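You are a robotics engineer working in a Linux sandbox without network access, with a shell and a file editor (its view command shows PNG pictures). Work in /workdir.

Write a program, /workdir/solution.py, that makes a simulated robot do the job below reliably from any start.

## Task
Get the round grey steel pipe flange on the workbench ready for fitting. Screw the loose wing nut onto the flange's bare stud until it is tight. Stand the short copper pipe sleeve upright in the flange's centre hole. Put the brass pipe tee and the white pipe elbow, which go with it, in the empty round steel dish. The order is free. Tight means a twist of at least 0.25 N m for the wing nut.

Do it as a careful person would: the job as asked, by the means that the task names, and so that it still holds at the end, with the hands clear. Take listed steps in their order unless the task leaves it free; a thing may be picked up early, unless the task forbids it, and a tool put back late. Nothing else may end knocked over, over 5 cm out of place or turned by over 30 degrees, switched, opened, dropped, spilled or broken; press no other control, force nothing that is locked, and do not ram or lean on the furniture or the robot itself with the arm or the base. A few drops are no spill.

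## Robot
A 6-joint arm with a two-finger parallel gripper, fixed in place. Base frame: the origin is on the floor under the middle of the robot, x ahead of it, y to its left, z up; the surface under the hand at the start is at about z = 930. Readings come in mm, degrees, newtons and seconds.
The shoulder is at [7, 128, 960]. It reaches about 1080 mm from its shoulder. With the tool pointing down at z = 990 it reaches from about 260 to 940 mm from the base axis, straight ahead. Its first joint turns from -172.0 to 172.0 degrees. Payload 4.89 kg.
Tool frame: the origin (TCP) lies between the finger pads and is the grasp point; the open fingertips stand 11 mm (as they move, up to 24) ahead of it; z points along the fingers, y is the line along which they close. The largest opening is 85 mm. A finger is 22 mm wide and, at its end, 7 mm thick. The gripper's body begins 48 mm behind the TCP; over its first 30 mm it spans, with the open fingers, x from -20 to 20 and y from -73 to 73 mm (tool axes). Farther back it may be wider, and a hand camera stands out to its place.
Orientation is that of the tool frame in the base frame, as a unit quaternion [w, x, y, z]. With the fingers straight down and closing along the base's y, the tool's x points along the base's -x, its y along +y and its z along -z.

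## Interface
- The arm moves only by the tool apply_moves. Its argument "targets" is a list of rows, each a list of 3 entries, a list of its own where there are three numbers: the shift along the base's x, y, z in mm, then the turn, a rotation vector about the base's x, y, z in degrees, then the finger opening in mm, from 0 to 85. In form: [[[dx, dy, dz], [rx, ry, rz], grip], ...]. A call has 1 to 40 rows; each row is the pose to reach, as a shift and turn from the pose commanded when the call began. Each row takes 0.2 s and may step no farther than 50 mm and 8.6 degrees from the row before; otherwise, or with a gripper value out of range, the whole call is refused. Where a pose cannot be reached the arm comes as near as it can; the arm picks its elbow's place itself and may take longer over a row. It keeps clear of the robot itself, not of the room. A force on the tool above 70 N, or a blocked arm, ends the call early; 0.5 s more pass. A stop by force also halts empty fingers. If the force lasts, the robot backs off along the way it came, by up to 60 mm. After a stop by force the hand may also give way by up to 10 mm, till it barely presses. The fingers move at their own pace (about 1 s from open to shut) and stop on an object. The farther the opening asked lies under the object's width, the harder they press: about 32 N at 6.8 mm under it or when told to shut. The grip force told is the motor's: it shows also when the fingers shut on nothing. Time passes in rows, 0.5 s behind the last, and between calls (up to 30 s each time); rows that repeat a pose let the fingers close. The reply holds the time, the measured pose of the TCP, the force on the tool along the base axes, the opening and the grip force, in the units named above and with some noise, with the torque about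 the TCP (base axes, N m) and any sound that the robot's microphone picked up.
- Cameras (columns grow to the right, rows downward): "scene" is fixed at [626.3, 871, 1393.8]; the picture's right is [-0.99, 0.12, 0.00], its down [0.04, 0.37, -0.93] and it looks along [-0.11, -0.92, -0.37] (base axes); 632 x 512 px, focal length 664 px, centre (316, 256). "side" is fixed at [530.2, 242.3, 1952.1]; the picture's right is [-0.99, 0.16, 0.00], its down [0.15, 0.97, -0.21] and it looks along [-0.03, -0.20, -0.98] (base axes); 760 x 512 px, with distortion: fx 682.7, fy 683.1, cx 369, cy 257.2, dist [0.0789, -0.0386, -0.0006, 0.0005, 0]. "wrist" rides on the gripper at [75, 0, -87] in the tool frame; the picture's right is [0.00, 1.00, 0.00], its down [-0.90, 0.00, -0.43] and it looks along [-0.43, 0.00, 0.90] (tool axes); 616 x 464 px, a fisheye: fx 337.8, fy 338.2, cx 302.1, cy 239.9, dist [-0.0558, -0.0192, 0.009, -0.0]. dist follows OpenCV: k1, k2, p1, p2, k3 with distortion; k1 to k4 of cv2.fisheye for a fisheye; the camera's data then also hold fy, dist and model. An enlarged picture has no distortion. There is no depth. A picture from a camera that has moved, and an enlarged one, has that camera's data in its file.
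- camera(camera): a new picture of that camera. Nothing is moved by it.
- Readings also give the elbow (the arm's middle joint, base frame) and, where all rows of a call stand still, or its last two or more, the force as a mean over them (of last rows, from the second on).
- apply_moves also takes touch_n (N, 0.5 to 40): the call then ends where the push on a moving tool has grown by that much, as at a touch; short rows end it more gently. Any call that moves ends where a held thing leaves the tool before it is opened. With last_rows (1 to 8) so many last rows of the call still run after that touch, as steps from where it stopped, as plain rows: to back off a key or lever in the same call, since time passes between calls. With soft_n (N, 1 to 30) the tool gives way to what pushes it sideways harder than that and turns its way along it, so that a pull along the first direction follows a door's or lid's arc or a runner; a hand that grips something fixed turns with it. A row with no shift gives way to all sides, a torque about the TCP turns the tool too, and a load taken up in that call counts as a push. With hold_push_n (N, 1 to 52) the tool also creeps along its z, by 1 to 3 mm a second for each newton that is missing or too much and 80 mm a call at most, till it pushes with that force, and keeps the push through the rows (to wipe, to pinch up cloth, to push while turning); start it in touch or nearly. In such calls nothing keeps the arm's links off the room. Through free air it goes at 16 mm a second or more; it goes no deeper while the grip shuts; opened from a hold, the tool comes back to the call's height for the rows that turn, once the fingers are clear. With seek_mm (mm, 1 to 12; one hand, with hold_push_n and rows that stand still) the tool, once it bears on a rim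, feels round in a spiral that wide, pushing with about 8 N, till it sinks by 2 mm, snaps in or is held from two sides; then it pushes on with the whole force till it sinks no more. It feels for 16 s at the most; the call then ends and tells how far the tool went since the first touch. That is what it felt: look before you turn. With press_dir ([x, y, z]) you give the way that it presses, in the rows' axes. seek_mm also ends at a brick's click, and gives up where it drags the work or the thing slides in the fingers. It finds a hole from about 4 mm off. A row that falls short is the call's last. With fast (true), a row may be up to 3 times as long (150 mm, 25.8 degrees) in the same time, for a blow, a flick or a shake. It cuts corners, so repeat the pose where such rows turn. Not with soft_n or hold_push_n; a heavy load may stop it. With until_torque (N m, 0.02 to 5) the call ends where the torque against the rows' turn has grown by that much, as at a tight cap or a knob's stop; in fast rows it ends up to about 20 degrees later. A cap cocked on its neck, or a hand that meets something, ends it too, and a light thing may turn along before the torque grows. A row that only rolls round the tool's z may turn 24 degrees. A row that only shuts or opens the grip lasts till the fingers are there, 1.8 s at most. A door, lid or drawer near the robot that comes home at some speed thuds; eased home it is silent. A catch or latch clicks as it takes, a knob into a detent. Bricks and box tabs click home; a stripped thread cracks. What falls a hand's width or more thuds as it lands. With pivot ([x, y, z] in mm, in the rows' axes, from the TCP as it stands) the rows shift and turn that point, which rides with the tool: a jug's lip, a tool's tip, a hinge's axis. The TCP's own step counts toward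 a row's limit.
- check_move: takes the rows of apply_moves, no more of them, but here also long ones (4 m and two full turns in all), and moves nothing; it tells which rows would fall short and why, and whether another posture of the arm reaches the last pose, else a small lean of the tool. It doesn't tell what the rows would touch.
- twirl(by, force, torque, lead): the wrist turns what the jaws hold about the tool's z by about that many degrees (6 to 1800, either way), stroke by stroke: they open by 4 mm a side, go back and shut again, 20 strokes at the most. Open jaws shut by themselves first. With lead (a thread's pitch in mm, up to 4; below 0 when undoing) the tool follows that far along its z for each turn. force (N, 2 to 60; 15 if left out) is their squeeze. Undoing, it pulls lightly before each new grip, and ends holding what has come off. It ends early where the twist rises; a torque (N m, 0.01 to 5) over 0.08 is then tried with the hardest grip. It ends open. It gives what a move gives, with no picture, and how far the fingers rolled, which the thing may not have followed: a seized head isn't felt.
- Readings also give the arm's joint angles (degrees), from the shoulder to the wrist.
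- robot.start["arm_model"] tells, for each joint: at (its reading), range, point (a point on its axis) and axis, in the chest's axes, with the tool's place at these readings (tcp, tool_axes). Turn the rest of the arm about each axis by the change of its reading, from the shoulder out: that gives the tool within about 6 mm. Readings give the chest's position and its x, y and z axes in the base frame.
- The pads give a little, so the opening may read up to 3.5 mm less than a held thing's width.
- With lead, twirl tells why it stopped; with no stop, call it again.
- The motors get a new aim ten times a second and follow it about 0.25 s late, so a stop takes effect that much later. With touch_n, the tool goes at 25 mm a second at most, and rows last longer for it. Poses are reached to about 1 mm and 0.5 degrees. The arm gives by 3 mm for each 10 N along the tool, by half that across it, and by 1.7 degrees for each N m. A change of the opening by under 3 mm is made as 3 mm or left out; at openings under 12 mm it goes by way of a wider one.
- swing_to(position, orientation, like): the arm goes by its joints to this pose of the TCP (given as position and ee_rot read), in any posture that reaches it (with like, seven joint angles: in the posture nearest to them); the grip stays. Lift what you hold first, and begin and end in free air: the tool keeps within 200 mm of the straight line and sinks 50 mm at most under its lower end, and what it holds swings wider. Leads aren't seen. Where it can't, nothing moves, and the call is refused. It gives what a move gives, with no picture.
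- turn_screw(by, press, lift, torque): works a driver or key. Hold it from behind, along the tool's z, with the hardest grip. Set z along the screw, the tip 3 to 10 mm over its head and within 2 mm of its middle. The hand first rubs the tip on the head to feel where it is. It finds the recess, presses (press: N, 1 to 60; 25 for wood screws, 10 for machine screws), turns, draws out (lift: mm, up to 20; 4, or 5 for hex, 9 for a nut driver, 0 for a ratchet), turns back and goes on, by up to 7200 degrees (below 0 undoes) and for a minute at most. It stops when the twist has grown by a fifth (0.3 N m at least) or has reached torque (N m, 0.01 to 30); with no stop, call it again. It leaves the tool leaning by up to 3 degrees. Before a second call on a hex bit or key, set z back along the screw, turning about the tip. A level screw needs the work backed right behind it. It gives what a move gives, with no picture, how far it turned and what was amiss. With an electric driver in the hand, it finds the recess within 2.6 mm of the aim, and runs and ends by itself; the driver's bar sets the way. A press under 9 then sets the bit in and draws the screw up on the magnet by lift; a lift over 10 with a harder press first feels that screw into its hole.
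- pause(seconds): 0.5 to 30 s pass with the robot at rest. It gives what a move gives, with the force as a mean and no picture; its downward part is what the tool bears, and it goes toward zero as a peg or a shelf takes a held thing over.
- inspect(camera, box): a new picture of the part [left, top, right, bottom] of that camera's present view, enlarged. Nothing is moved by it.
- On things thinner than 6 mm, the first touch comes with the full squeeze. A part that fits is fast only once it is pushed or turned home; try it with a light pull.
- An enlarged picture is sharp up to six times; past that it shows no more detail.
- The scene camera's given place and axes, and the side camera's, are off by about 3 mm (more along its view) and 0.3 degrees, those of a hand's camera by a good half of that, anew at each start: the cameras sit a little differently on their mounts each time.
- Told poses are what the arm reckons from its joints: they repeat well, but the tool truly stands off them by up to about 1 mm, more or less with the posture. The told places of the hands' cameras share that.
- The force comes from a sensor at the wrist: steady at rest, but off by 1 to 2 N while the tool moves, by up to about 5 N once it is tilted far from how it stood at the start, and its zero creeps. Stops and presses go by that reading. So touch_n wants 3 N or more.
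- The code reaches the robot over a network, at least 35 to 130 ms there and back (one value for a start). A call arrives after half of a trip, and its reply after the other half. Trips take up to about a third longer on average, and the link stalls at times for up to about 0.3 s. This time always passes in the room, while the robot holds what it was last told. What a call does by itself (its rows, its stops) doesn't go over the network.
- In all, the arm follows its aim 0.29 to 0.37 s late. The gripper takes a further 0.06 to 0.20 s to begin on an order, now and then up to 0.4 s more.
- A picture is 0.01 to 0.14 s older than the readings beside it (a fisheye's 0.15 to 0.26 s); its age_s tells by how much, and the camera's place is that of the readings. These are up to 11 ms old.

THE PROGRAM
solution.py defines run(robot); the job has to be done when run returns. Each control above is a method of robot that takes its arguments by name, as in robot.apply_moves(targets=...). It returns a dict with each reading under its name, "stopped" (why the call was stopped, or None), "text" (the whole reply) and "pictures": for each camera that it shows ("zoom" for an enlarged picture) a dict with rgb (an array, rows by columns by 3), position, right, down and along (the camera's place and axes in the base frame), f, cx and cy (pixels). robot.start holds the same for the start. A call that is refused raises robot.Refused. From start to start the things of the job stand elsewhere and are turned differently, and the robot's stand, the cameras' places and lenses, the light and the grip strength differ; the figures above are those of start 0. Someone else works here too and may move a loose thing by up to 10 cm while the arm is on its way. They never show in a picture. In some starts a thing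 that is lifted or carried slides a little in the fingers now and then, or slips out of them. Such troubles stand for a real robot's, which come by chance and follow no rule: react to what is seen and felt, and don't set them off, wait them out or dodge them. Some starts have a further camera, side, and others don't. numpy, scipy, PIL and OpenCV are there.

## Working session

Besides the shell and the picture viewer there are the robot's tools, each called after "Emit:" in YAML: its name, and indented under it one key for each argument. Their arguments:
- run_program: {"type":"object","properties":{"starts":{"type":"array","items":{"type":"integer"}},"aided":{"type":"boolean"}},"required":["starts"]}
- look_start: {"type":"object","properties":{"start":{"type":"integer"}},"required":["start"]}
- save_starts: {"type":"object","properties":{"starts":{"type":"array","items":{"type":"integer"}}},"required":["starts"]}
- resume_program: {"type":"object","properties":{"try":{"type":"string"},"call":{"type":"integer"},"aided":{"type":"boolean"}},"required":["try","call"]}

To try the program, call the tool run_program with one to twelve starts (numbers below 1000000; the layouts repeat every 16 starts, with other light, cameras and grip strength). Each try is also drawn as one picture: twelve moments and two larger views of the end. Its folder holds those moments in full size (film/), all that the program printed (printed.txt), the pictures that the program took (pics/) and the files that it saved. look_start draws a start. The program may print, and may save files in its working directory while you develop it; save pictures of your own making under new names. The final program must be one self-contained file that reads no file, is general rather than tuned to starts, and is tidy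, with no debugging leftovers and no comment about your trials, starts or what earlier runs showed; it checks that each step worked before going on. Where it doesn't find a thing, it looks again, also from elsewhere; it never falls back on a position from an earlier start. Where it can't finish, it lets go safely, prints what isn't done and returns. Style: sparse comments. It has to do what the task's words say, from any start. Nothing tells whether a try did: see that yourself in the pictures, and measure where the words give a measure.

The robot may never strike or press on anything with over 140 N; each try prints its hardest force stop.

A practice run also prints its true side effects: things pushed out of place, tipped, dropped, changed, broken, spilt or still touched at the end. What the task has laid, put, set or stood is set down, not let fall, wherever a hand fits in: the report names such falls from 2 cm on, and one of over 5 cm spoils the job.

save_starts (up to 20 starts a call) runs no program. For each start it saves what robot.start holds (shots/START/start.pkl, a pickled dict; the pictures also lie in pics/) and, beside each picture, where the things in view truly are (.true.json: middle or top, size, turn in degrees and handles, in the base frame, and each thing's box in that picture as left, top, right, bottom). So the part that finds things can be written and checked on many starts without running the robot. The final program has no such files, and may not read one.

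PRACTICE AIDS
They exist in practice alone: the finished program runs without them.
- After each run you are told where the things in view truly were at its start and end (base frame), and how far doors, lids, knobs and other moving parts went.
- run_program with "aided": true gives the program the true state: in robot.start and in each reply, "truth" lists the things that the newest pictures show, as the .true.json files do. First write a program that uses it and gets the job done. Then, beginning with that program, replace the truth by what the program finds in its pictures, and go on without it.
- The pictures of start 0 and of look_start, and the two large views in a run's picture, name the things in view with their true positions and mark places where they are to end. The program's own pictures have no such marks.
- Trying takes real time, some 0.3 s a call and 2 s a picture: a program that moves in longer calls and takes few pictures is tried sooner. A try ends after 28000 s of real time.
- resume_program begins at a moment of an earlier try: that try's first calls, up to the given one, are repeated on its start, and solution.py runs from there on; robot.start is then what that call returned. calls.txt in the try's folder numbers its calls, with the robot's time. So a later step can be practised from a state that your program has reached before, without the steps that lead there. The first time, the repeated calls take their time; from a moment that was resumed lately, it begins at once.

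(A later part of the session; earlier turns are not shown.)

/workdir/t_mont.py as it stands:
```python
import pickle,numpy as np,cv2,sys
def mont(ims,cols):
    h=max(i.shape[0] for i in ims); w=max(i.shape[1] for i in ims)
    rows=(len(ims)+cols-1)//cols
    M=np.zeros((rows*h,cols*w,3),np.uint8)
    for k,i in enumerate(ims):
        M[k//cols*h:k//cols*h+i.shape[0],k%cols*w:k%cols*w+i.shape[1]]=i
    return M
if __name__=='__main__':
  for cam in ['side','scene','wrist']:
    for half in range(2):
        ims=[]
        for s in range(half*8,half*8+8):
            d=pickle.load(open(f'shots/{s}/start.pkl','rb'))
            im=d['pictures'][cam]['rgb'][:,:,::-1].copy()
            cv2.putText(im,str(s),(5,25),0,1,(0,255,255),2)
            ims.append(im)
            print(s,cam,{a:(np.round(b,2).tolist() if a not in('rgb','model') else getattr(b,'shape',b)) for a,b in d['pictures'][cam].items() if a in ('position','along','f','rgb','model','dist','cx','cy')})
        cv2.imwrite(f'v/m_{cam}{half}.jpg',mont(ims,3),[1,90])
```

View /workdir/v/m_side0.jpg

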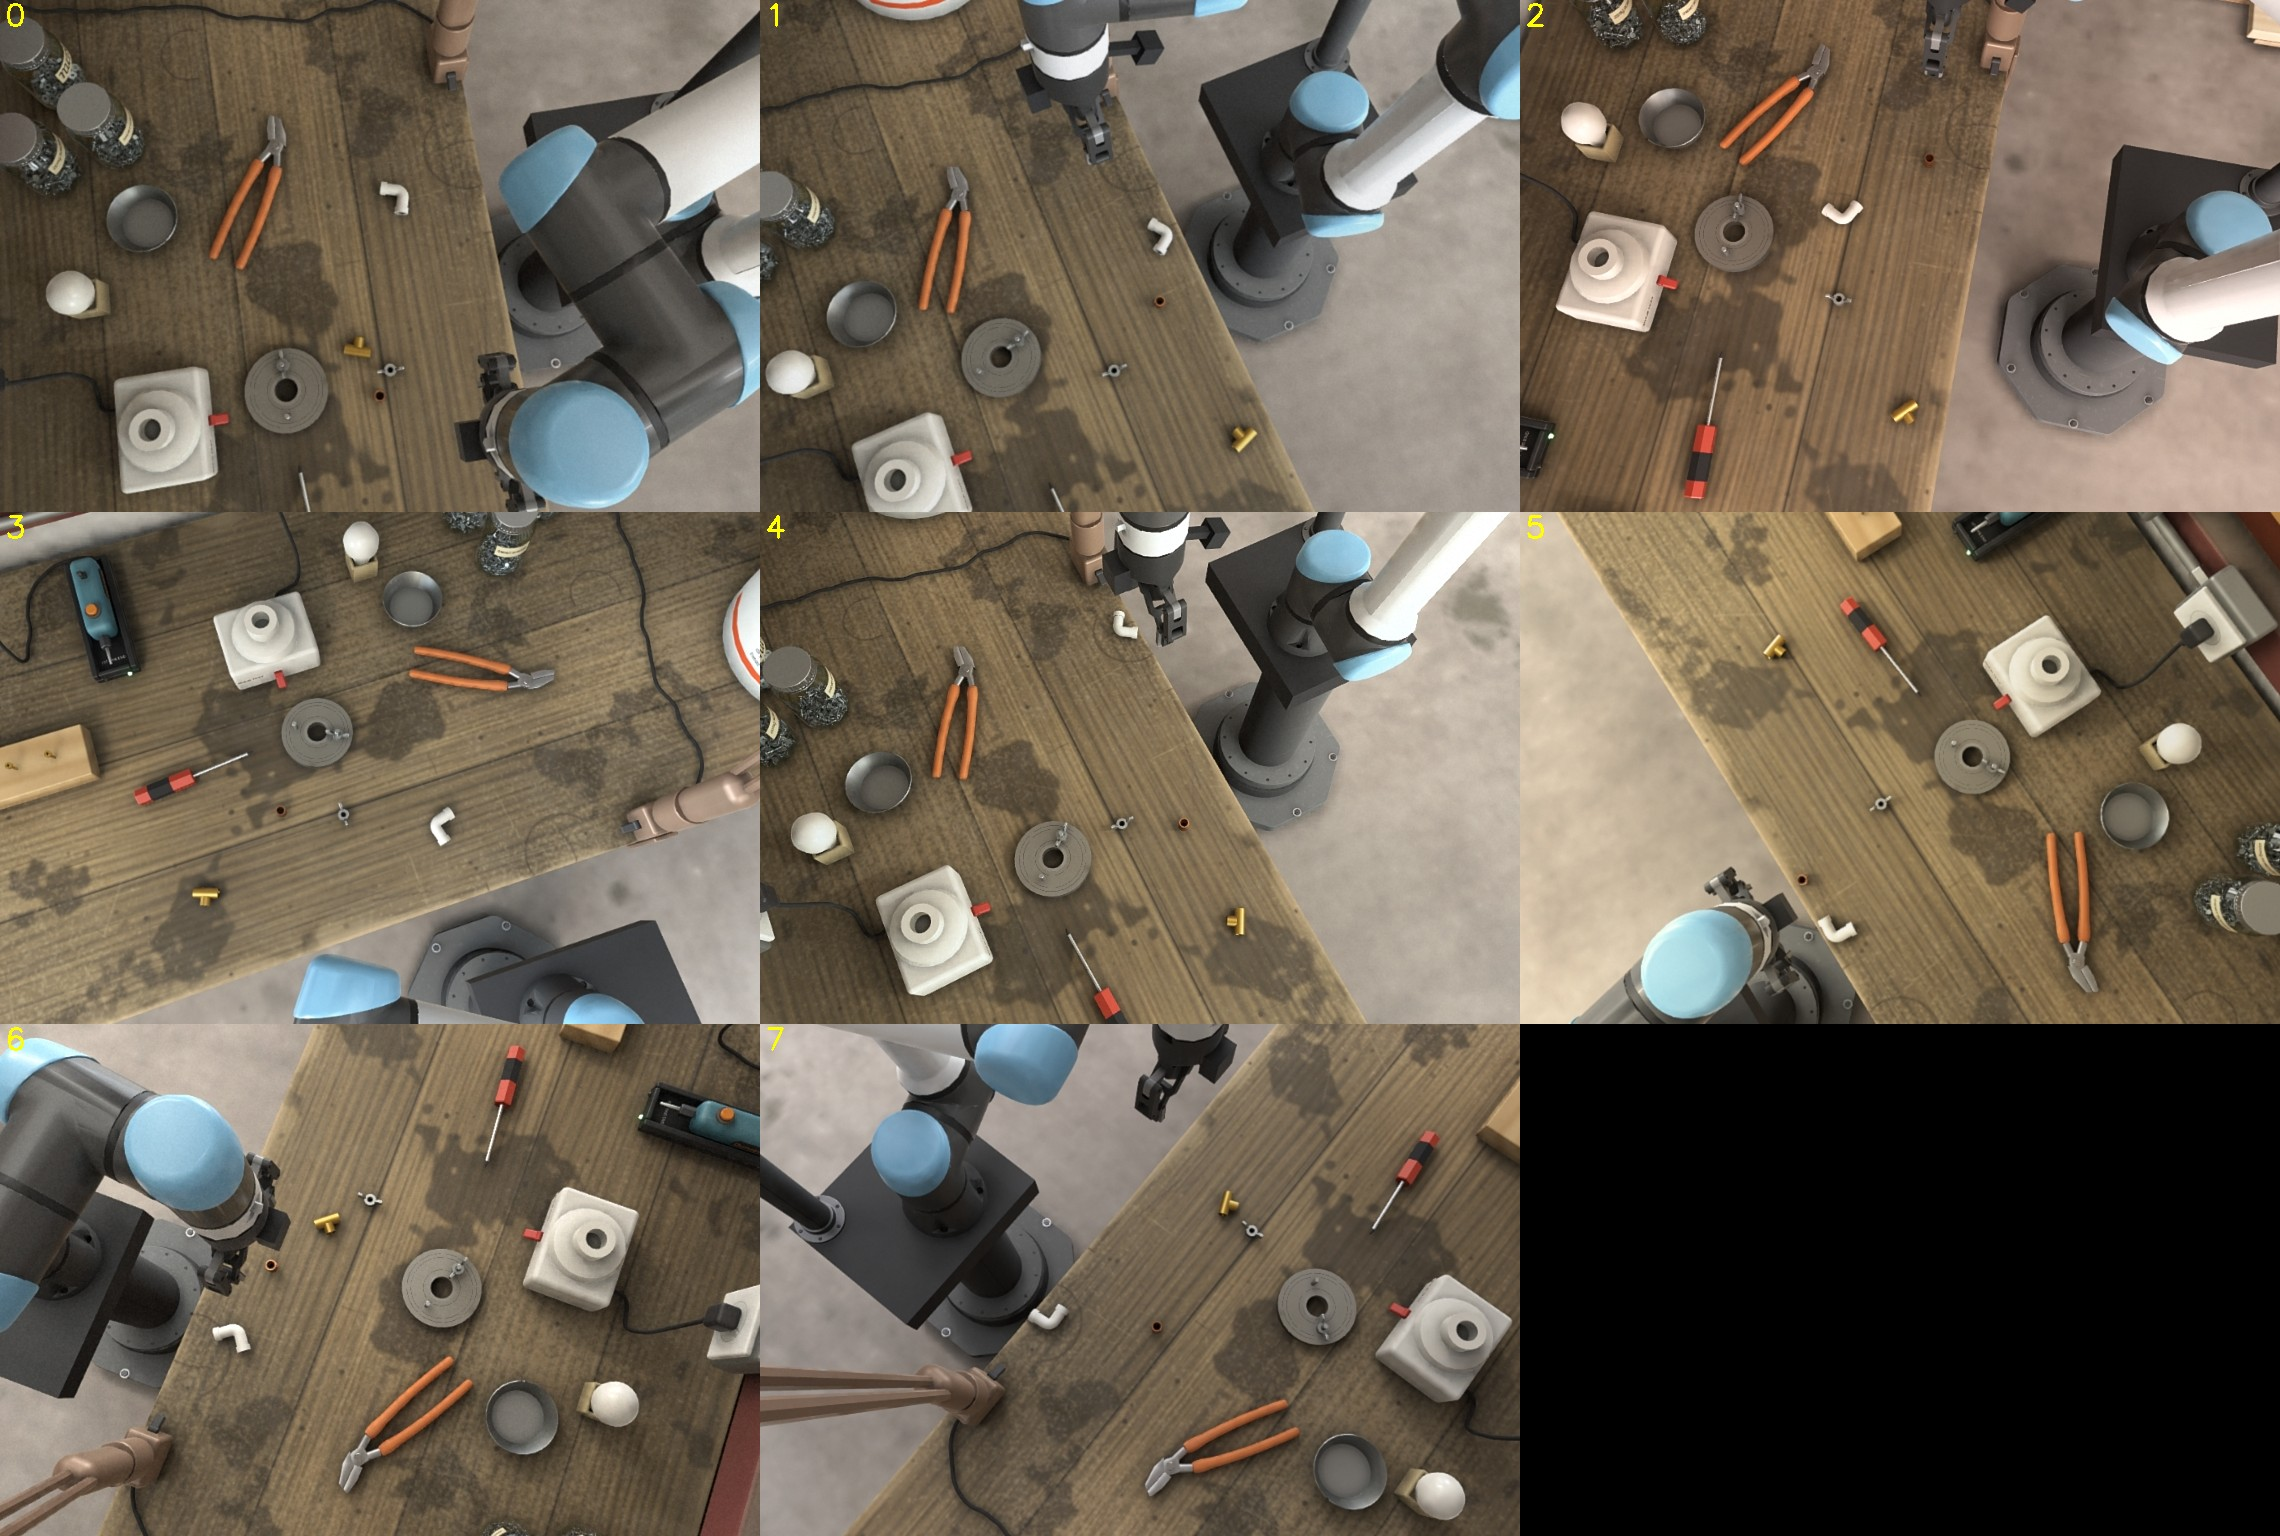

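View /workdir/v/m_scene0.jpg

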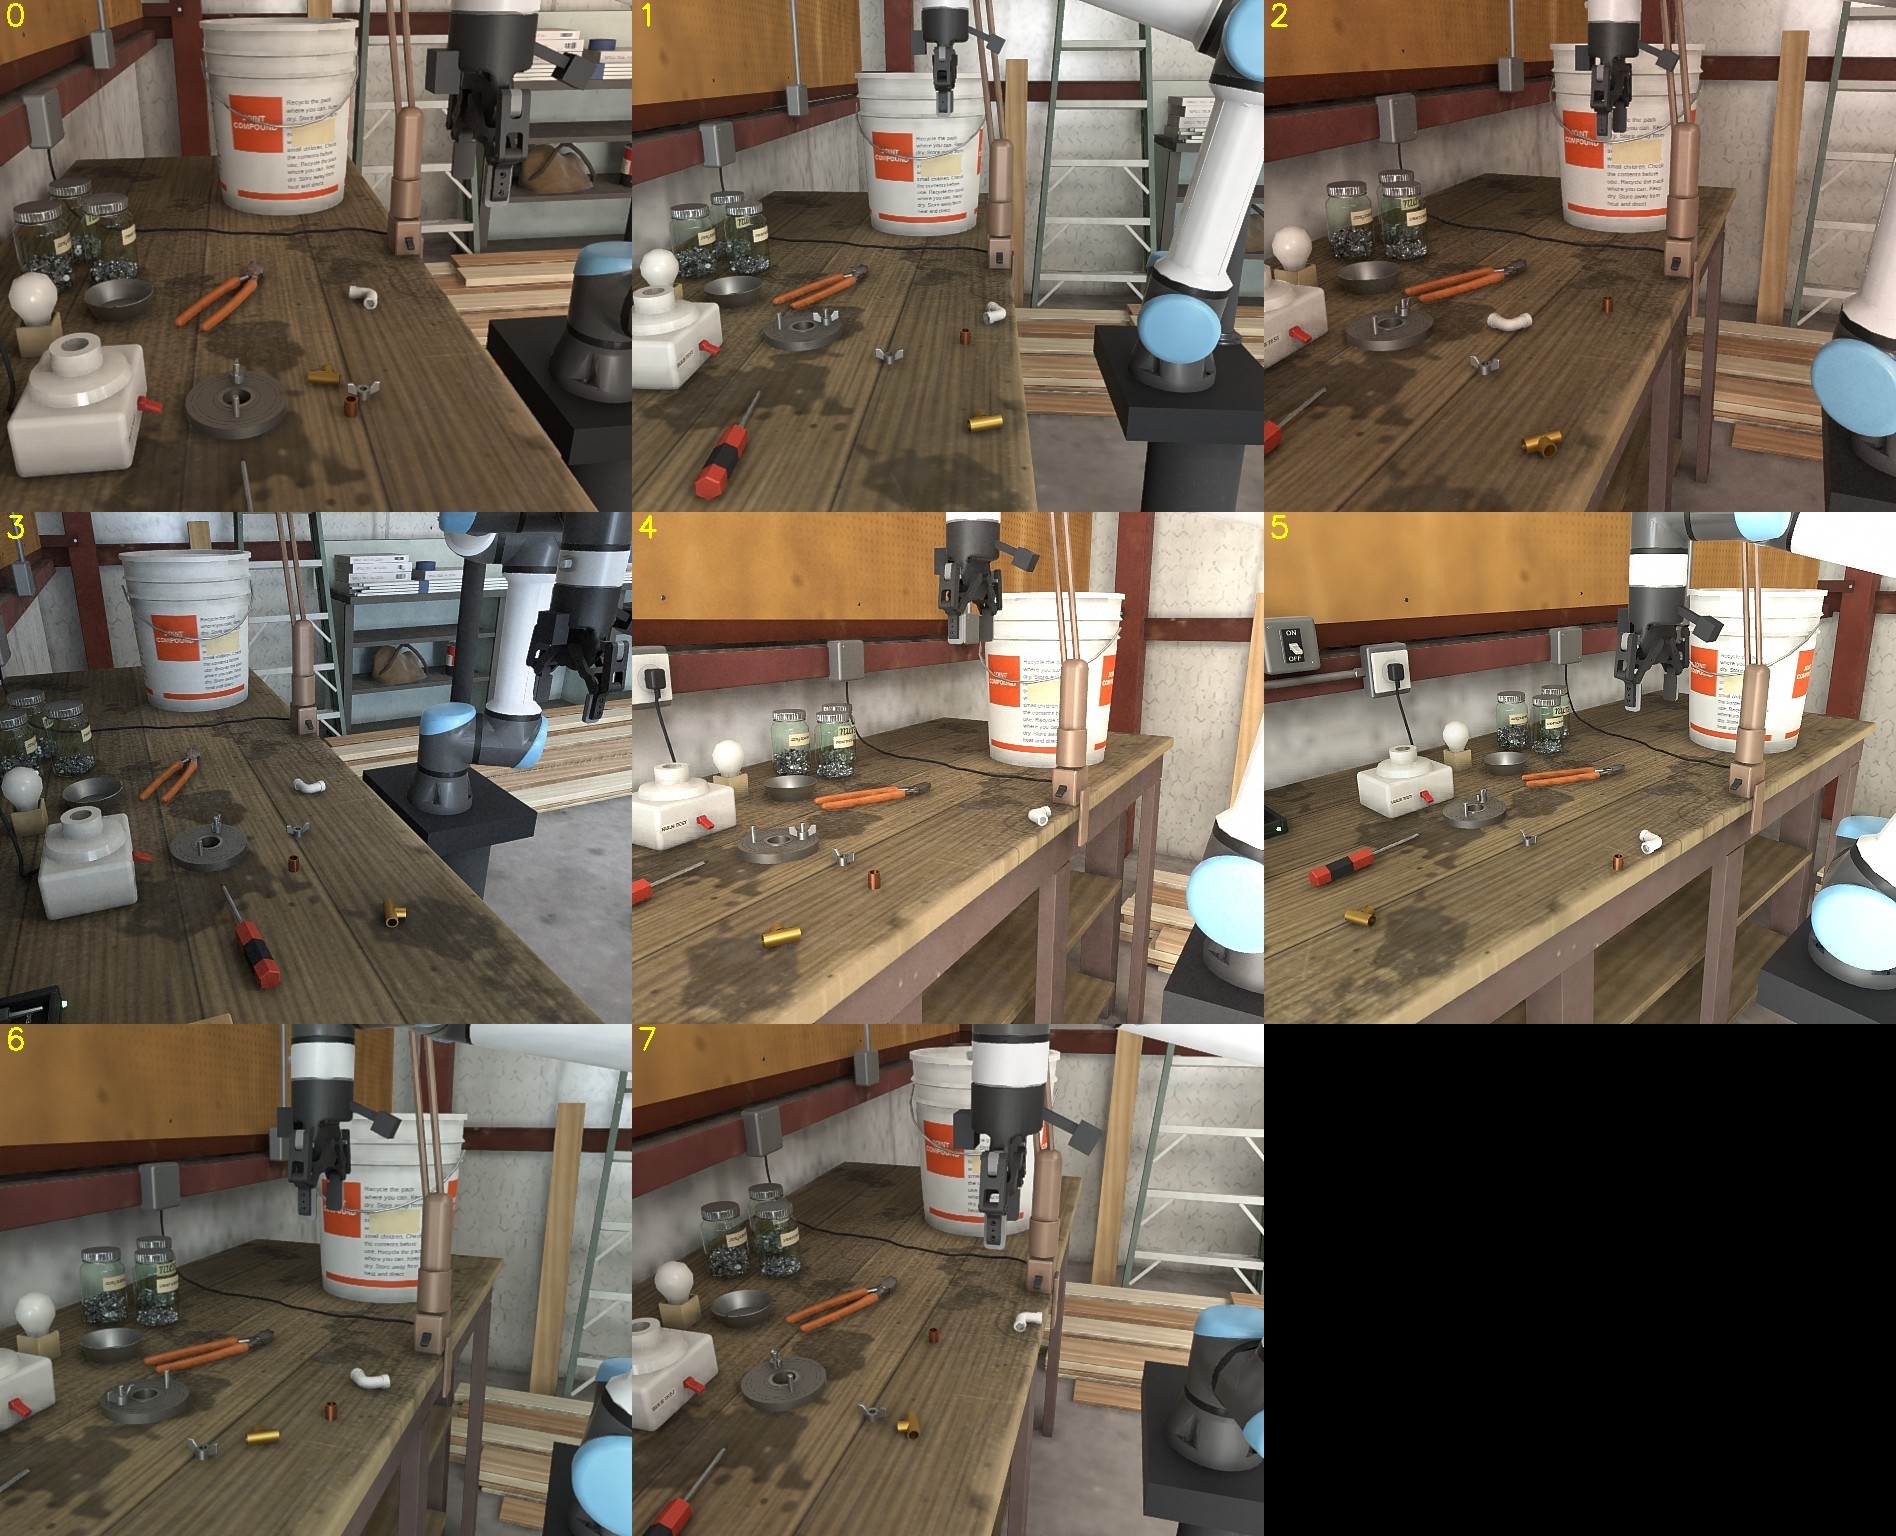

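View /workdir/v/m_side1.jpg

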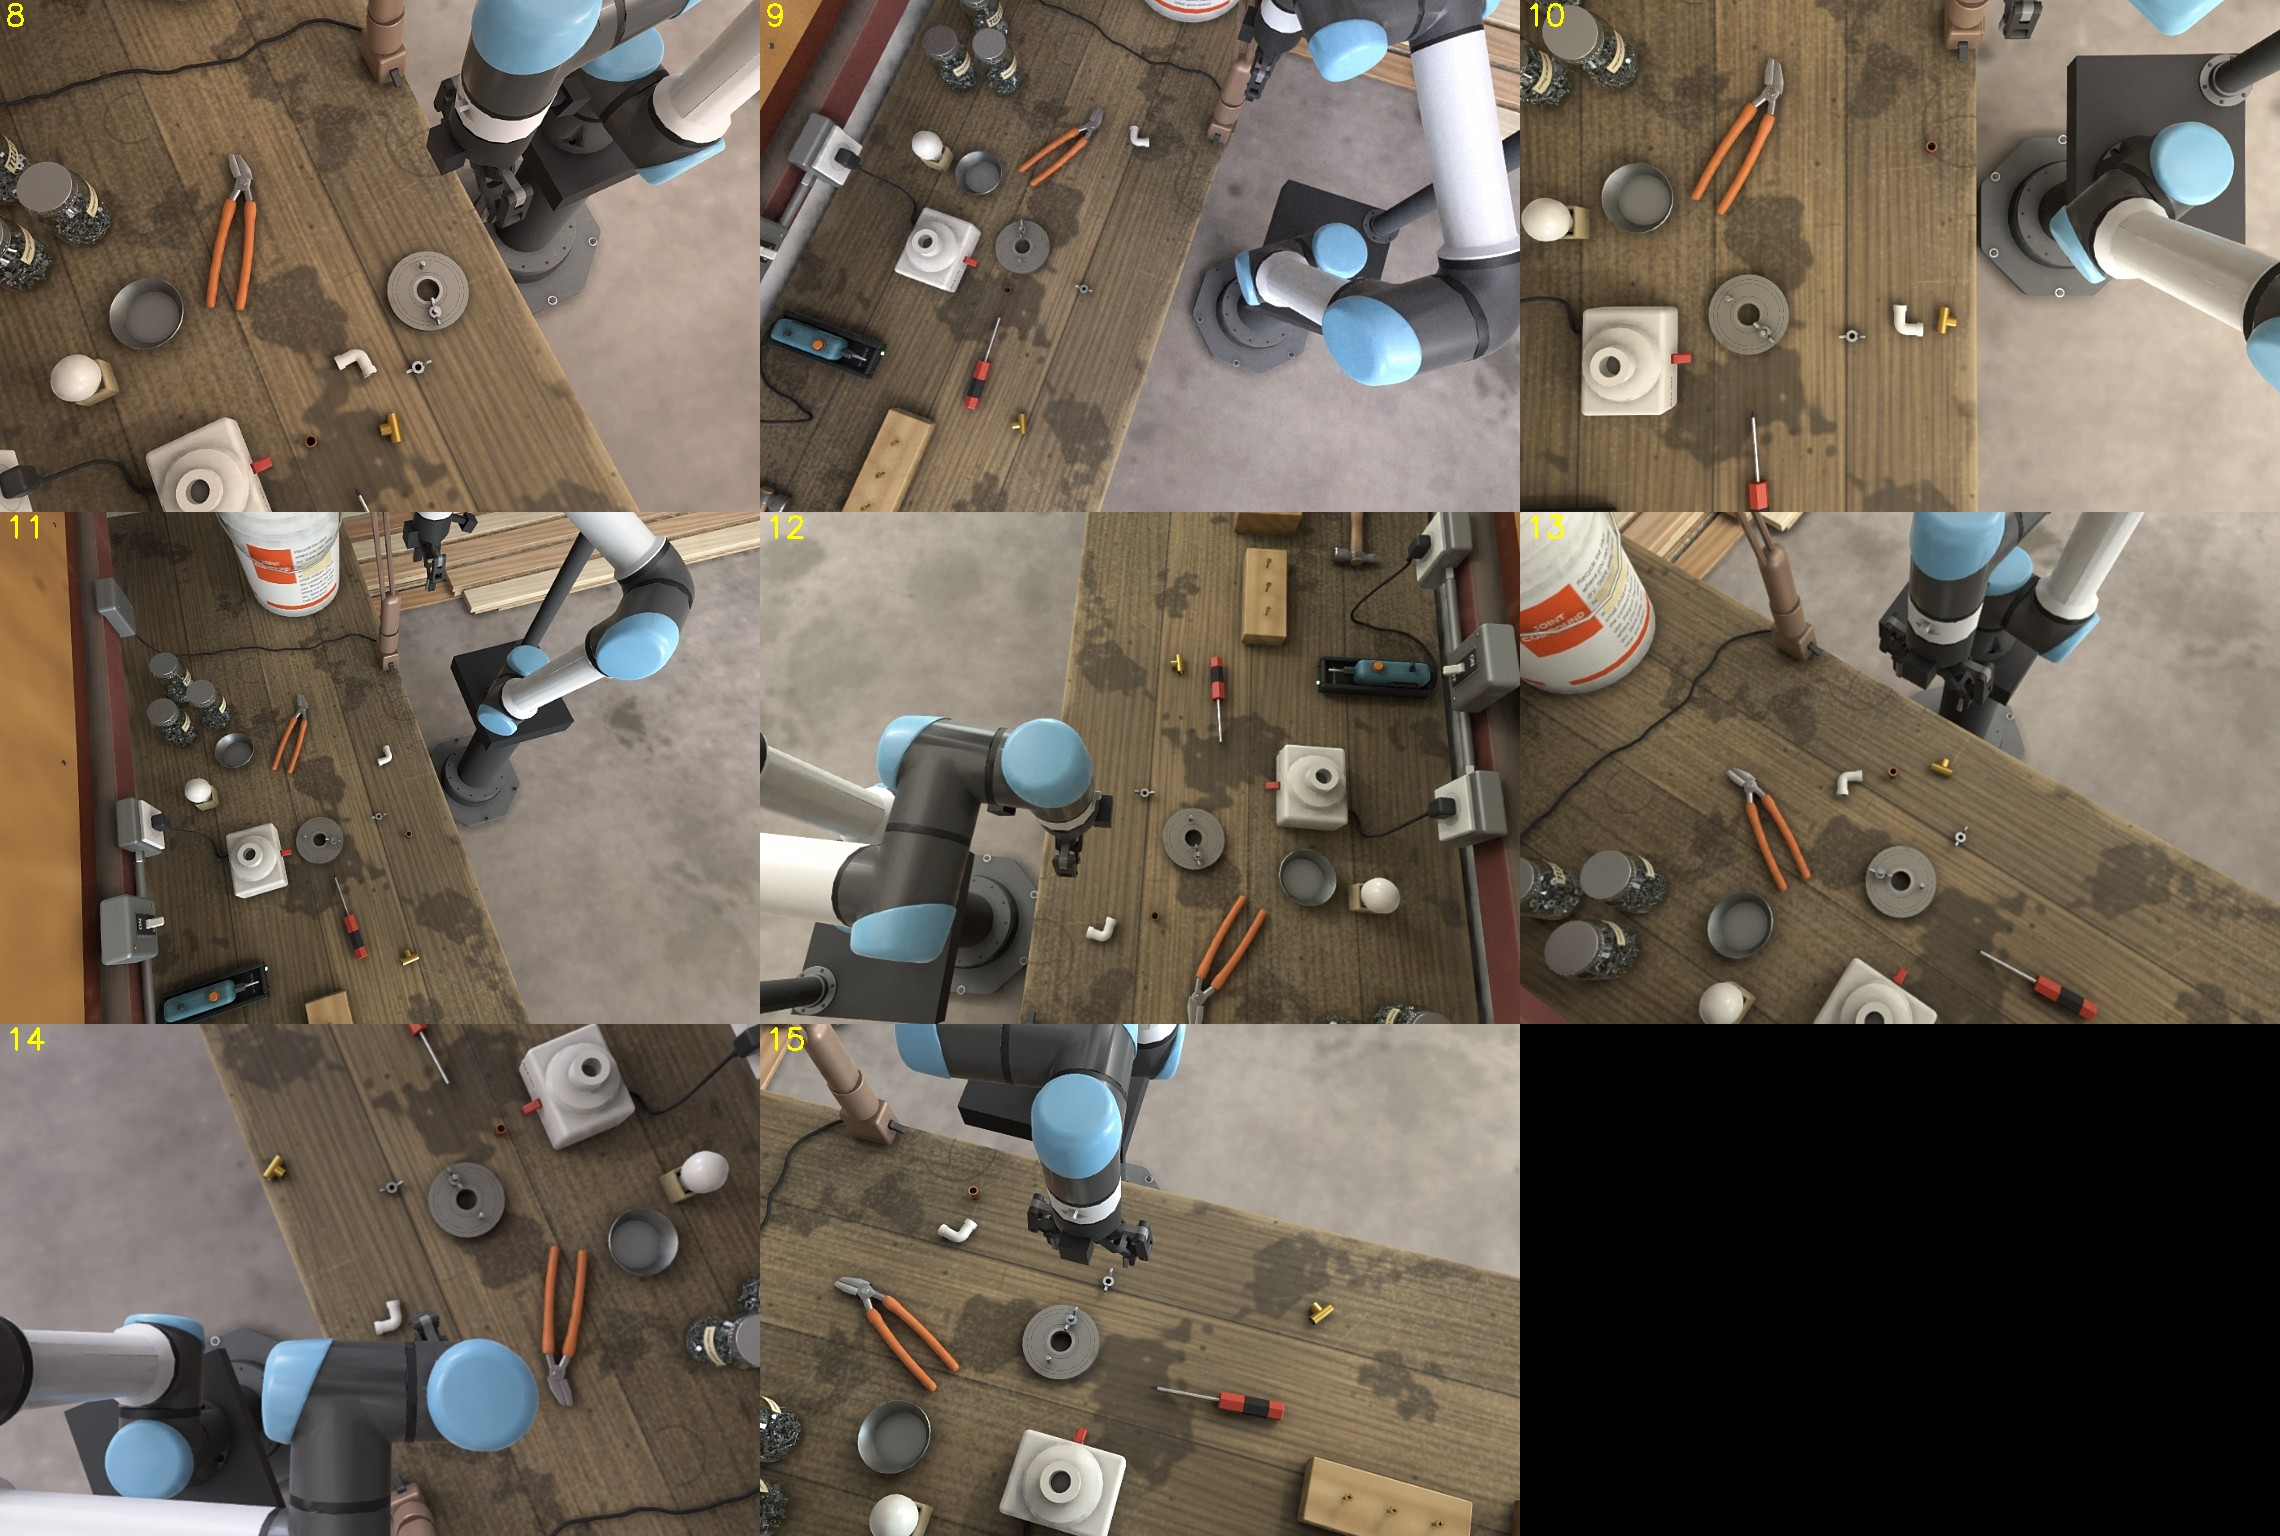

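View /workdir/v/m_wrist1.jpg

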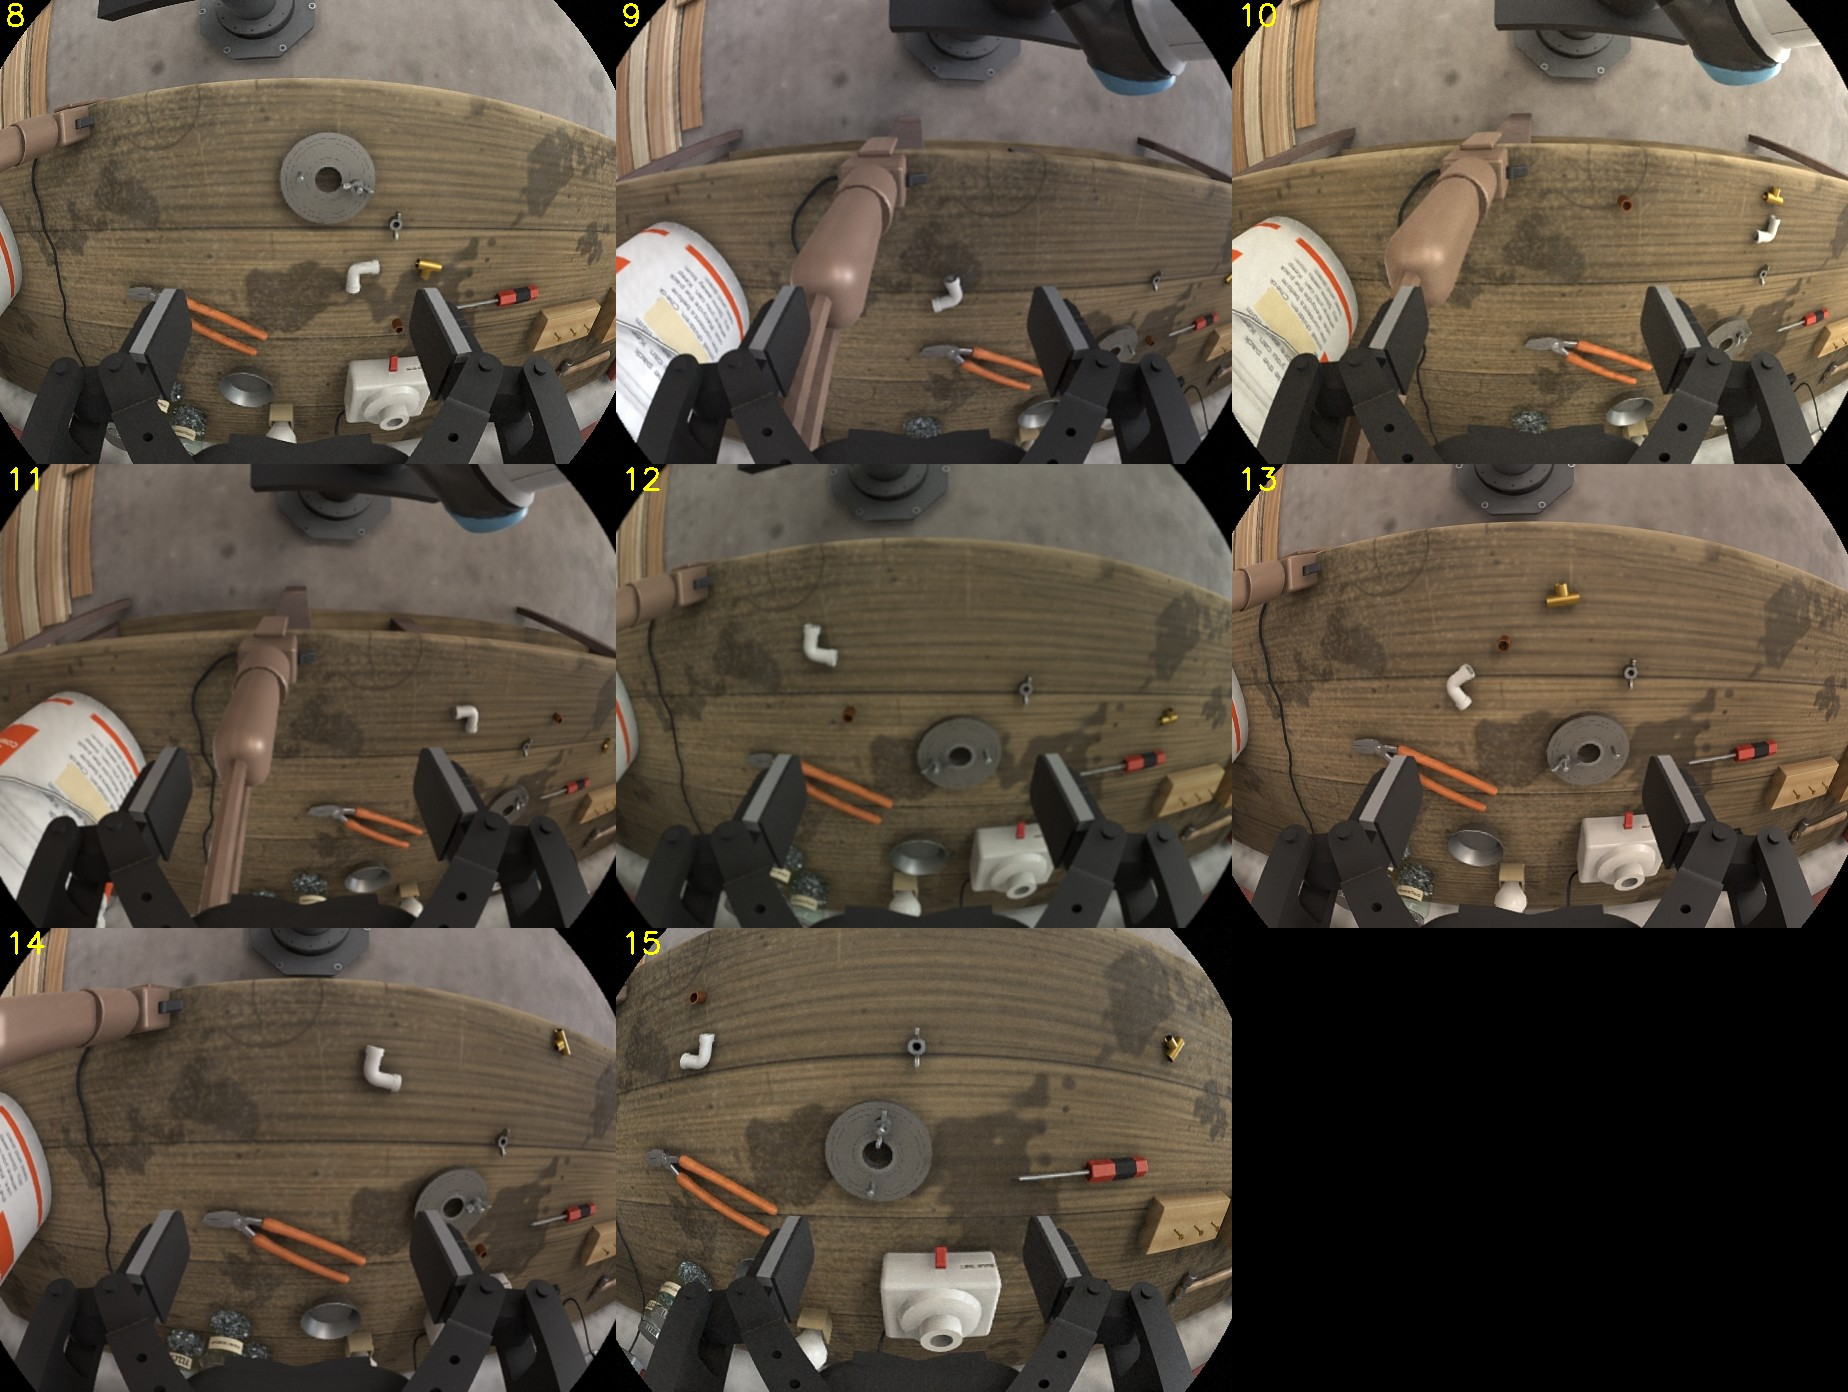

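```bash
cd /workdir; mkdir -p dev; cat > dev/base.py <<'E'
import pickle
import numpy as np
import cv2
from scipy.spatial.transform import Rotation as Rot

DOWN = np.diag([-1.0, 1.0, -1.0])


def rz(deg):
    return Rot.from_euler("z", deg, degrees=True).as_matrix()


class Arm:
    def __init__(self, robot):
        self.robot = robot
        self.last = robot.start
        self.grip = 85.0
        self.n = 0

    @property
    def pos(self):
        return np.array(self.last["position"], float)

    @property
    def rot(self):
        w, x, y, z = self.last["ee_rot"]
        return Rot.from_quat([x, y, z, w]).as_matrix()

    def rows(self, rows, **kw):
        rows = [[[float(v) for v in a], [float(v) for v in b], float(g)] for a, b, g in rows]
        self.last = self.robot.apply_moves(targets=rows, **kw)
        self.grip = rows[-1][2]
        if self.last["stopped"]:
            print("stopped:", self.last["stopped"])
        return self.last

    def go(self, pos=None, rot=None, grip=None, step=40.0, **kw):
        d = np.zeros(3) if pos is None else np.array(pos, float) - self.pos
        w = np.zeros(3) if rot is None else Rot.from_matrix(rot @ self.rot.T).as_rotvec(degrees=True)
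        g = self.grip if grip is None else grip
        n = int(max(1, np.ceil(np.linalg.norm(d) / step), np.ceil(np.linalg.norm(w) / 8.0)))
        return self.rows([(d * k / n, w * k / n, g) for k in range(1, n + 1)], **kw)

    def save(self, name, pic):
        pickle.dump((pic, {k: v for k, v in self.last.items() if k != "pictures"}), open(f"{name}.pkl", "wb"))

    def shot(self, name, cam="wrist"):
        p = self.robot.camera(camera=cam)["pictures"][cam]
        self.save(name, p)
        return p

    def zoom(self, name, pic, P, half, cam="wrist"):
        u, v = project(pic, np.array([P], float))[0]
        h, w = pic["rgb"].shape[:2]
        box = [max(0, int(u - half)), max(0, int(v - half)), min(w, int(u + half)), min(h, int(v + half))]
        r = self.robot.inspect(camera=cam, box=box)
        z = r["pictures"]["zoom"]
        self.save(name, z)
        return z


def project(pic, P):
    d = np.asarray(P, float) - pic["position"]
    x, y, z = d @ pic["right"], d @ pic["down"], d @ pic["along"]
    model = pic.get("model")
    if model == "fisheye":
        r = np.hypot(x, y) + 1e-9
        t = np.arctan2(r, z)
        k = pic["dist"]
        s = t * (1 + k[0] * t**2 + k[1] * t**4 + k[2] * t**6 + k[3] * t**8) / r
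        a, b = x * s, y * s
    else:
        a, b = x / z, y / z
        if model == "radial":
            k1, k2, p1, p2, k3 = pic["dist"]
            q = a * a + b * b
            s = 1 + k1 * q + k2 * q**2 + k3 * q**3
            a, b = a * s + 2 * p1 * a * b + p2 * (q + 2 * a * a), b * s + p1 * (q + 2 * b * b) + 2 * p2 * a * b
    return np.stack([pic["f"] * a + pic["cx"], pic.get("fy", pic["f"]) * b + pic["cy"]], -1)
E
cat dev/base.py > solution.py; cat >> solution.py <<'E'

def run(robot):
    import os, time
    print(os.getcwd(), [m for m in dir(robot) if not m.startswith('_')])
    a = Arm(robot)
    T = robot.start["truth"]
    print(T)
    T = T["things"] if isinstance(T, dict) else T
    r = a.go([500, 200, 1250], DOWN)
    print(r["text"], list(r), list(r.get("pictures", {})))
    for o in T:
        if o["name"] not in ("steel flange", "copper coupling", "plastic elbow", "parts dish", "brass tee", "wing nut"): continue
        c = np.array(o["centre"])
        if o["name"] == "wing nut" and c[2] > 950: continue
        nm = o["name"].split()[-1]
        a.go([c[0] + 60, c[1], 1150], DOWN)
        a.go([c[0] + 60, c[1], 1100 if nm in ("dish",) else 1020], DOWN)
        t=time.time()
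        p = a.shot(nm + "_top")
        z = a.zoom(nm + "_topz", p, c, 130 if nm in ("flange", "dish") else 60)
        print(time.time()-t, {k: (v if k != "rgb" else v.shape) for k, v in z.items()})
        a.go([c[0] + 60, c[1], 1100], DOWN)
        if nm in ("flange", "nut", "coupling"):
            for yaw in (0, 80):
                R = rz(yaw) @ DOWN
                a.go(c + rz(yaw) @ [-50, 0, 150], R)
                a.go(c + rz(yaw) @ [-50, 0, 50], R)
                p = a.shot(f"{nm}_s{yaw}")
                a.zoom(f"{nm}_s{yaw}z", p, c, 110 if nm == "flange" else 50)
                a.go(c + rz(yaw) @ [-50, 0, 150], R)
        a.go([a.pos[0], a.pos[1], 1150], DOWN)
    print(a.last["text"])
E
```

```text
(no output)
```

Emit:
run_program:
  starts: [0]
  aided: true

```text
start 0: the program ran to its end; ended at 69 s after 67 calls; force stops 0; side effects: none; picture: runs/002_start0/film.png
truly, at the start (base frame, mm): steel flange middle [643.0, 205.0, 950.0], turned -91.0 degrees; copper coupling middle [511.0, 234.0, 940.0], turned 148.0 degrees; plastic elbow middle [440.0, -59.0, 940.0], turned -107.0 degrees; parts dish middle [820.0, -78.0, 946.0], turned 161.0 degrees; brass tee middle [531.0, 159.0, 938.0], turned 163.0 degrees; wing nut middle [490.0, 200.0, 940.0], turned 180.0 degrees; wing nut middle [642.0, 169.0, 955.0], turned -91.0 degrees; cross-head screwdriver middle [630.0, 410.0, 942.0], turned -85.0 degrees; bulb tester switch middle [738.0, 230.0, 958.0], turned to -0.0 degrees (shut 0.0, open 50.0)
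truly, at the end (base frame, mm): steel flange middle [643.0, 205.0, 950.0], turned -91.0 degrees; copper coupling middle [511.0, 234.0, 940.0], turned 148.0 degrees; plastic elbow middle [440.0, -59.0, 940.0], turned -107.0 degrees; parts dish middle [820.0, -78.0, 946.0], turned 161.0 degrees; brass tee middle [531.0, 159.0, 938.0], turned 163.0 degrees; wing nut middle [490.0, 200.0, 940.0], turned 180.0 degrees; wing nut middle [642.0, 169.0, 955.0], turned -91.0 degrees; bulb tester switch middle [738.0, 230.0, 958.0], turned to -0.0 degrees (shut 0.0, open 50.0); water pump pliers middle [649.0, -101.0, 938.0], turned -120.0 degrees; bulb tester middle [810.0, 230.0, 986.0], turned -90.0 degrees; cross-head screwdriver middle [630.0, 410.0, 942.0], turned -85.0 degrees; drafting lamp switch middle [325.0, -222.0, 960.0], turned to -0.0 degrees (shut 0.0, open 50.0); drafting lamp post middle [337.0, -270.0, 1198.0], turned to 0.0 degrees (shut -60.0, open 60.0)
truly, parts that move: bulb tester switch turns from 0 (shut) to 50 (open) degrees: -0 at the start, -0 to -0 on the way, -0 at the end; cordless screwdriver bit turns from 0 (shut) to 360 (open) degrees: -0 at the start, -0 to -0 on the way, -0 at the end; right wood screw slides from 0 (shut) to 20 (open) mm: 0 at the start, 0 to 0 on the way, 0 at the end; drafting lamp switch turns from 0 (shut) to 50 (open) degrees: -0 at the start, -0 to -0 on the way, -0 at the end; drafting lamp post turns from -60 (shut) to 60 (open) degrees: 0 at the start, 0 to 0 on the way, 0 at the end
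 8.3]
elbow: [46.0, 5.1, 1384.9]
joints allow a turn about the tool's z of: [160.0, -180.0]
chest position: [-0.0, 0.2, 960.1]
chest axes: [[1.0, -0.0001, 0.0], [0.0001, 1.0, 0.0], [0.0, 0.0, 1.0]] ['stopped', 'text', 'time_s', 'position', 'ee_rot', 'force', 'torque', 'grip_width', 'grasp_force', 'joint angles', 'elbow', "joints allow a turn about the tool's z of", 'chest position', 'chest axes', 'truth', 'pictures'] []
2.115373373031616 {'position': array([ 626.9,  203.9, 1106.5]), 'right': array([-0.0066,  1.    , -0.0023]), 'down': array([0.9013, 0.007 , 0.4331]), 'along': array([ 4.331e-01,  8.000e-04, -9.014e-01]), 'f': 571.4, 'cx': 299.5, 'cy': 581.1, 'age_s': 0.206, 'rgb': (616, 616, 3)}
1.9891183376312256 {'position': array([ 496.4,  233.4, 1108.3]), 'right': array([3.6e-03, 1.0e+00, 7.0e-04]), 'down': array([ 0.9051, -0.0036,  0.4251]), 'along': array([ 4.251e-01, -8.000e-04, -9.051e-01]), 'f': 1430.3, 'cx': 303.3, 'cy': 867.6, 'age_s': 0.185, 'rgb': (616, 616, 3)}
2.130324602127075 {'position': array([ 425.4,  -58.8, 1106.6]), 'right': array([ 0.0018,  1.    , -0.0047]), 'down': array([9.032e-01, 3.000e-04, 4.290e-01]), 'along': array([ 0.429 , -0.005 , -0.9032]), 'f': 1425.8, 'cx': 303.4, 'cy': 871.3, 'age_s': 0.2, 'rgb': (616, 616, 3)}
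2.398710012435913 {'position': array([ 804.6,  -78.3, 1187.5]), 'right': array([ 0.0027,  1.    , -0.0023]), 'down': array([ 0.9031, -0.0014,  0.4294]), 'along': array([ 0.4294, -0.0032, -0.9031]), 'f': 571.7, 'cx': 305.3, 'cy': 590.2, 'age_s': 0.186, 'rgb': (616, 616, 3)}
2.1250805854797363 {'position': array([ 516.2,  159. , 1106.7]), 'right': array([ 4.7e-03,  1.0e+00, -1.0e-04]), 'down': array([ 0.9028, -0.0042,  0.43  ]), 'along': array([ 0.43  , -0.0022, -0.9028]), 'f': 1427.3, 'cx': 308.1, 'cy': 871.5, 'age_s': 0.192, 'rgb': (616, 616, 3)}
2.2128424644470215 {'position': array([ 475.6,  199.2, 1107.4]), 'right': array([-0.0035,  1.    , -0.0062]), 'down': array([0.903 , 0.0059, 0.4295]), 'along': array([ 0.4295, -0.0041, -0.903 ]), 'f': 1419.9, 'cx': 293.6, 'cy': 874.7, 'age_s': 0.187, 'rgb': (616, 616, 3)}
time_s: 68.8
position: [481.4, 150.8, 1149.9]
ee_rot: [0.002, 0.0, 1.0, -0.002]
force: [0.9, -0.2, -0.5]
torque: [0.06, 0.16, -0.02]
grip_width: 85.3
grasp_force: 0.0
joint angles: [2.4, -8.9, 0.0, 97.2, 88.5, 90.2, 2.4]
elbow: [-5.9, 4.1, 1380.1]
joints allow a turn about the tool's z of: [170.0, -170.0]
chest position: [-0.0, 0.2, 960.1]
chest axes: [[1.0, 0.0, 0.0], [0.0, 1.0, 0.0], [0.0, 0.0, 1.0]]
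```

```bash
cd /workdir; ls runs/002_start0 runs/002_start0/pics | head -80; head -c 1500 runs/002_start0/printed.txt; head -20 runs/002_start0/calls.txt; cat > dev/mz.py <<'E'
import pickle,sys,cv2,numpy as np
sys.path.insert(0,'/workdir')
from t_mont import mont
out,cols,sc=sys.argv[1],int(sys.argv[2]),float(sys.argv[3])
ims=[]
for f in sys.argv[4:]:
    if f.endswith('.pkl'):
        p=pickle.load(open(f,'rb')); p=p[0] if isinstance(p,tuple) else p
        im=p['rgb'][:,:,::-1].copy()
    else: im=cv2.imread(f)
    im=cv2.resize(im,None,fx=sc,fy=sc,interpolation=cv2.INTER_AREA)
    cv2.putText(im,f.split('/')[-1][:-4],(3,14),0,.5,(0,255,255),1)
    ims.append(im)
cv2.imwrite(out,mont(ims,cols),[1,90])
E
cd runs/002_start0; python3 ../../dev/mz.py ../../v/a.jpg 3 0.85 nut_topz.pkl nut_s0z.pkl nut_s80z.pkl flange_topz.pkl flange_s0z.pkl flange_s80z.pkl;  python3 ../../dev/mz.py ../../v/b.jpg 3 0.6 coupling_topz.pkl coupling_s0z.pkl tee_topz.pkl elbow_topz.pkl dish_topz.pkl flange_s0.pkl
```

```text
runs/002_start0:
calls.txt
coupling_s0.pkl
coupling_s0z.pkl
coupling_s80.pkl
coupling_s80z.pkl
coupling_top.pkl
coupling_topz.pkl
dish_top.pkl
dish_topz.pkl
elbow_top.pkl
elbow_topz.pkl
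film
film.png
flange_s0.pkl
flange_s0z.pkl
flange_s80.pkl
flange_s80z.pkl
flange_top.pkl
flange_topz.pkl
nut_s0.pkl
nut_s0z.pkl
nut_s80.pkl
nut_s80z.pkl
nut_top.pkl
nut_topz.pkl
pics
printed.txt
solution.py
tee_top.pkl
tee_topz.pkl

runs/002_start0/pics:
000_scene.json
000_scene.png
000_side.json
000_side.png
000_wrist.json
000_wrist.png
004_wrist.json
004_wrist.png
005_zoom.json
005_zoom.png
010_wrist.json
010_wrist.png
011_zoom.json
011_zoom.png
016_wrist.json
016_wrist.png
017_zoom.json
017_zoom.png
023_wrist.json
023_wrist.png
024_zoom.json
024_zoom.png
029_wrist.json
029_wrist.png
030_zoom.json
030_zoom.png
035_wrist.json
035_wrist.png
036_zoom.json
036_zoom.png
042_wrist.json
042_wrist.png
043_zoom.json
043_zoom.png
049_wrist.json
049_wrist.png
050_zoom.json
050_zoom.png
056_wrist.json
056_wrist.png
057_zoom.json
057_zoom.png
063_wrist.json
063_wrist.png
064_zoom.json
064_zoom.png
069_wrist.json
/workdir/runs/002_start0 ['Refused', 'start']
[{'name': 'steel flange', 'centre': [643.0, 205.0, 950.0], 'size': [120.0, 114.0, 40.0], 'yaw': -91.0, 'tilt': 0, 'foot_top_z': [930.0, 970.0]}, {'name': 'copper coupling', 'centre': [511.0, 234.0, 940.0], 'size': [16.0, 15.0, 21.0], 'yaw': 148.0, 'tilt': 0, 'foot_top_z': [930.0, 951.0]}, {'name': 'plastic elbow', 'centre': [440.0, -59.0, 940.0], 'size': [50.0, 48.0, 24.0], 'yaw': -107.0, 'tilt': 0, 'foot_top_z': [928.0, 952.0]}, {'name': 'parts dish', 'centre': [820.0, -78.0, 946.0], 'size': [104.0, 101.0, 31.0], 'yaw': 161.0, 'tilt': 0, 'foot_top_z': [930.0, 961.0]}, {'name': 'brass tee', 'centre': [531.0, 159.0, 938.0], 'size': [38.0, 27.0, 16.0], 'yaw': 163.0, 'tilt': 0, 'foot_top_z': [930.0, 946.0]}, {'name': 'wing nut', 'centre': [490.0, 200.0, 940.0], 'size': [40.0, 16.0, 20.0], 'yaw': 180.0, 'tilt': 0, 'foot_top_z': [930.0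, 950.0]}, {'name': 'wing nut', 'centre': [642.0, 169.0, 955.0], 'size': [40.0, 16.0, 20.0], 'yaw': -91.0, 'tilt': 0, 'foot_top_z': [945.0, 965.0]}, {'name': 'cross-head screwdriver', 'centre': [630.0, 410.0, 942.0], 'size': [200.0, 28.0, 24.0], 'yaw': -85.0, 'tilt': 0, 'foot_top_z': [930.0, 954.0]}, {'name': 'bulb tester switch', 'centre': [738.0, 230.0, 958.0], 'handles': [[734.0, 230.0, 956.0]], 'moves': 'turns', 'axis': [0.0, 1.0, 0.0], 'pivot': [752.0, 230.0, 964.0], 'now': -0.0, 'shut_open': [0.0, 50.0]}]
time_s: 1.5
position: [499.8, 199.9, 1250.1]
ee_rot: [-0.001, 0.001, 1.0, 0.001]
force: [0.1, -1 1.5 s apply_moves
2 3.3 s apply_moves
3 4.8 s apply_moves
4 4.9 s camera
5 4.9 s inspect
6 6.2 s apply_moves
7 7.5 s apply_moves
8 8.7 s apply_moves
9 8.8 s camera
10 8.8 s inspect
11 10.1 s apply_moves
12 12.8 s apply_moves
13 14.1 s apply_moves
14 14.1 s camera
15 14.2 s inspect
16 15.4 s apply_moves
17 18.1 s apply_moves
18 19.4 s apply_moves
19 20.8 s apply_moves
20 20.9 s camera
```

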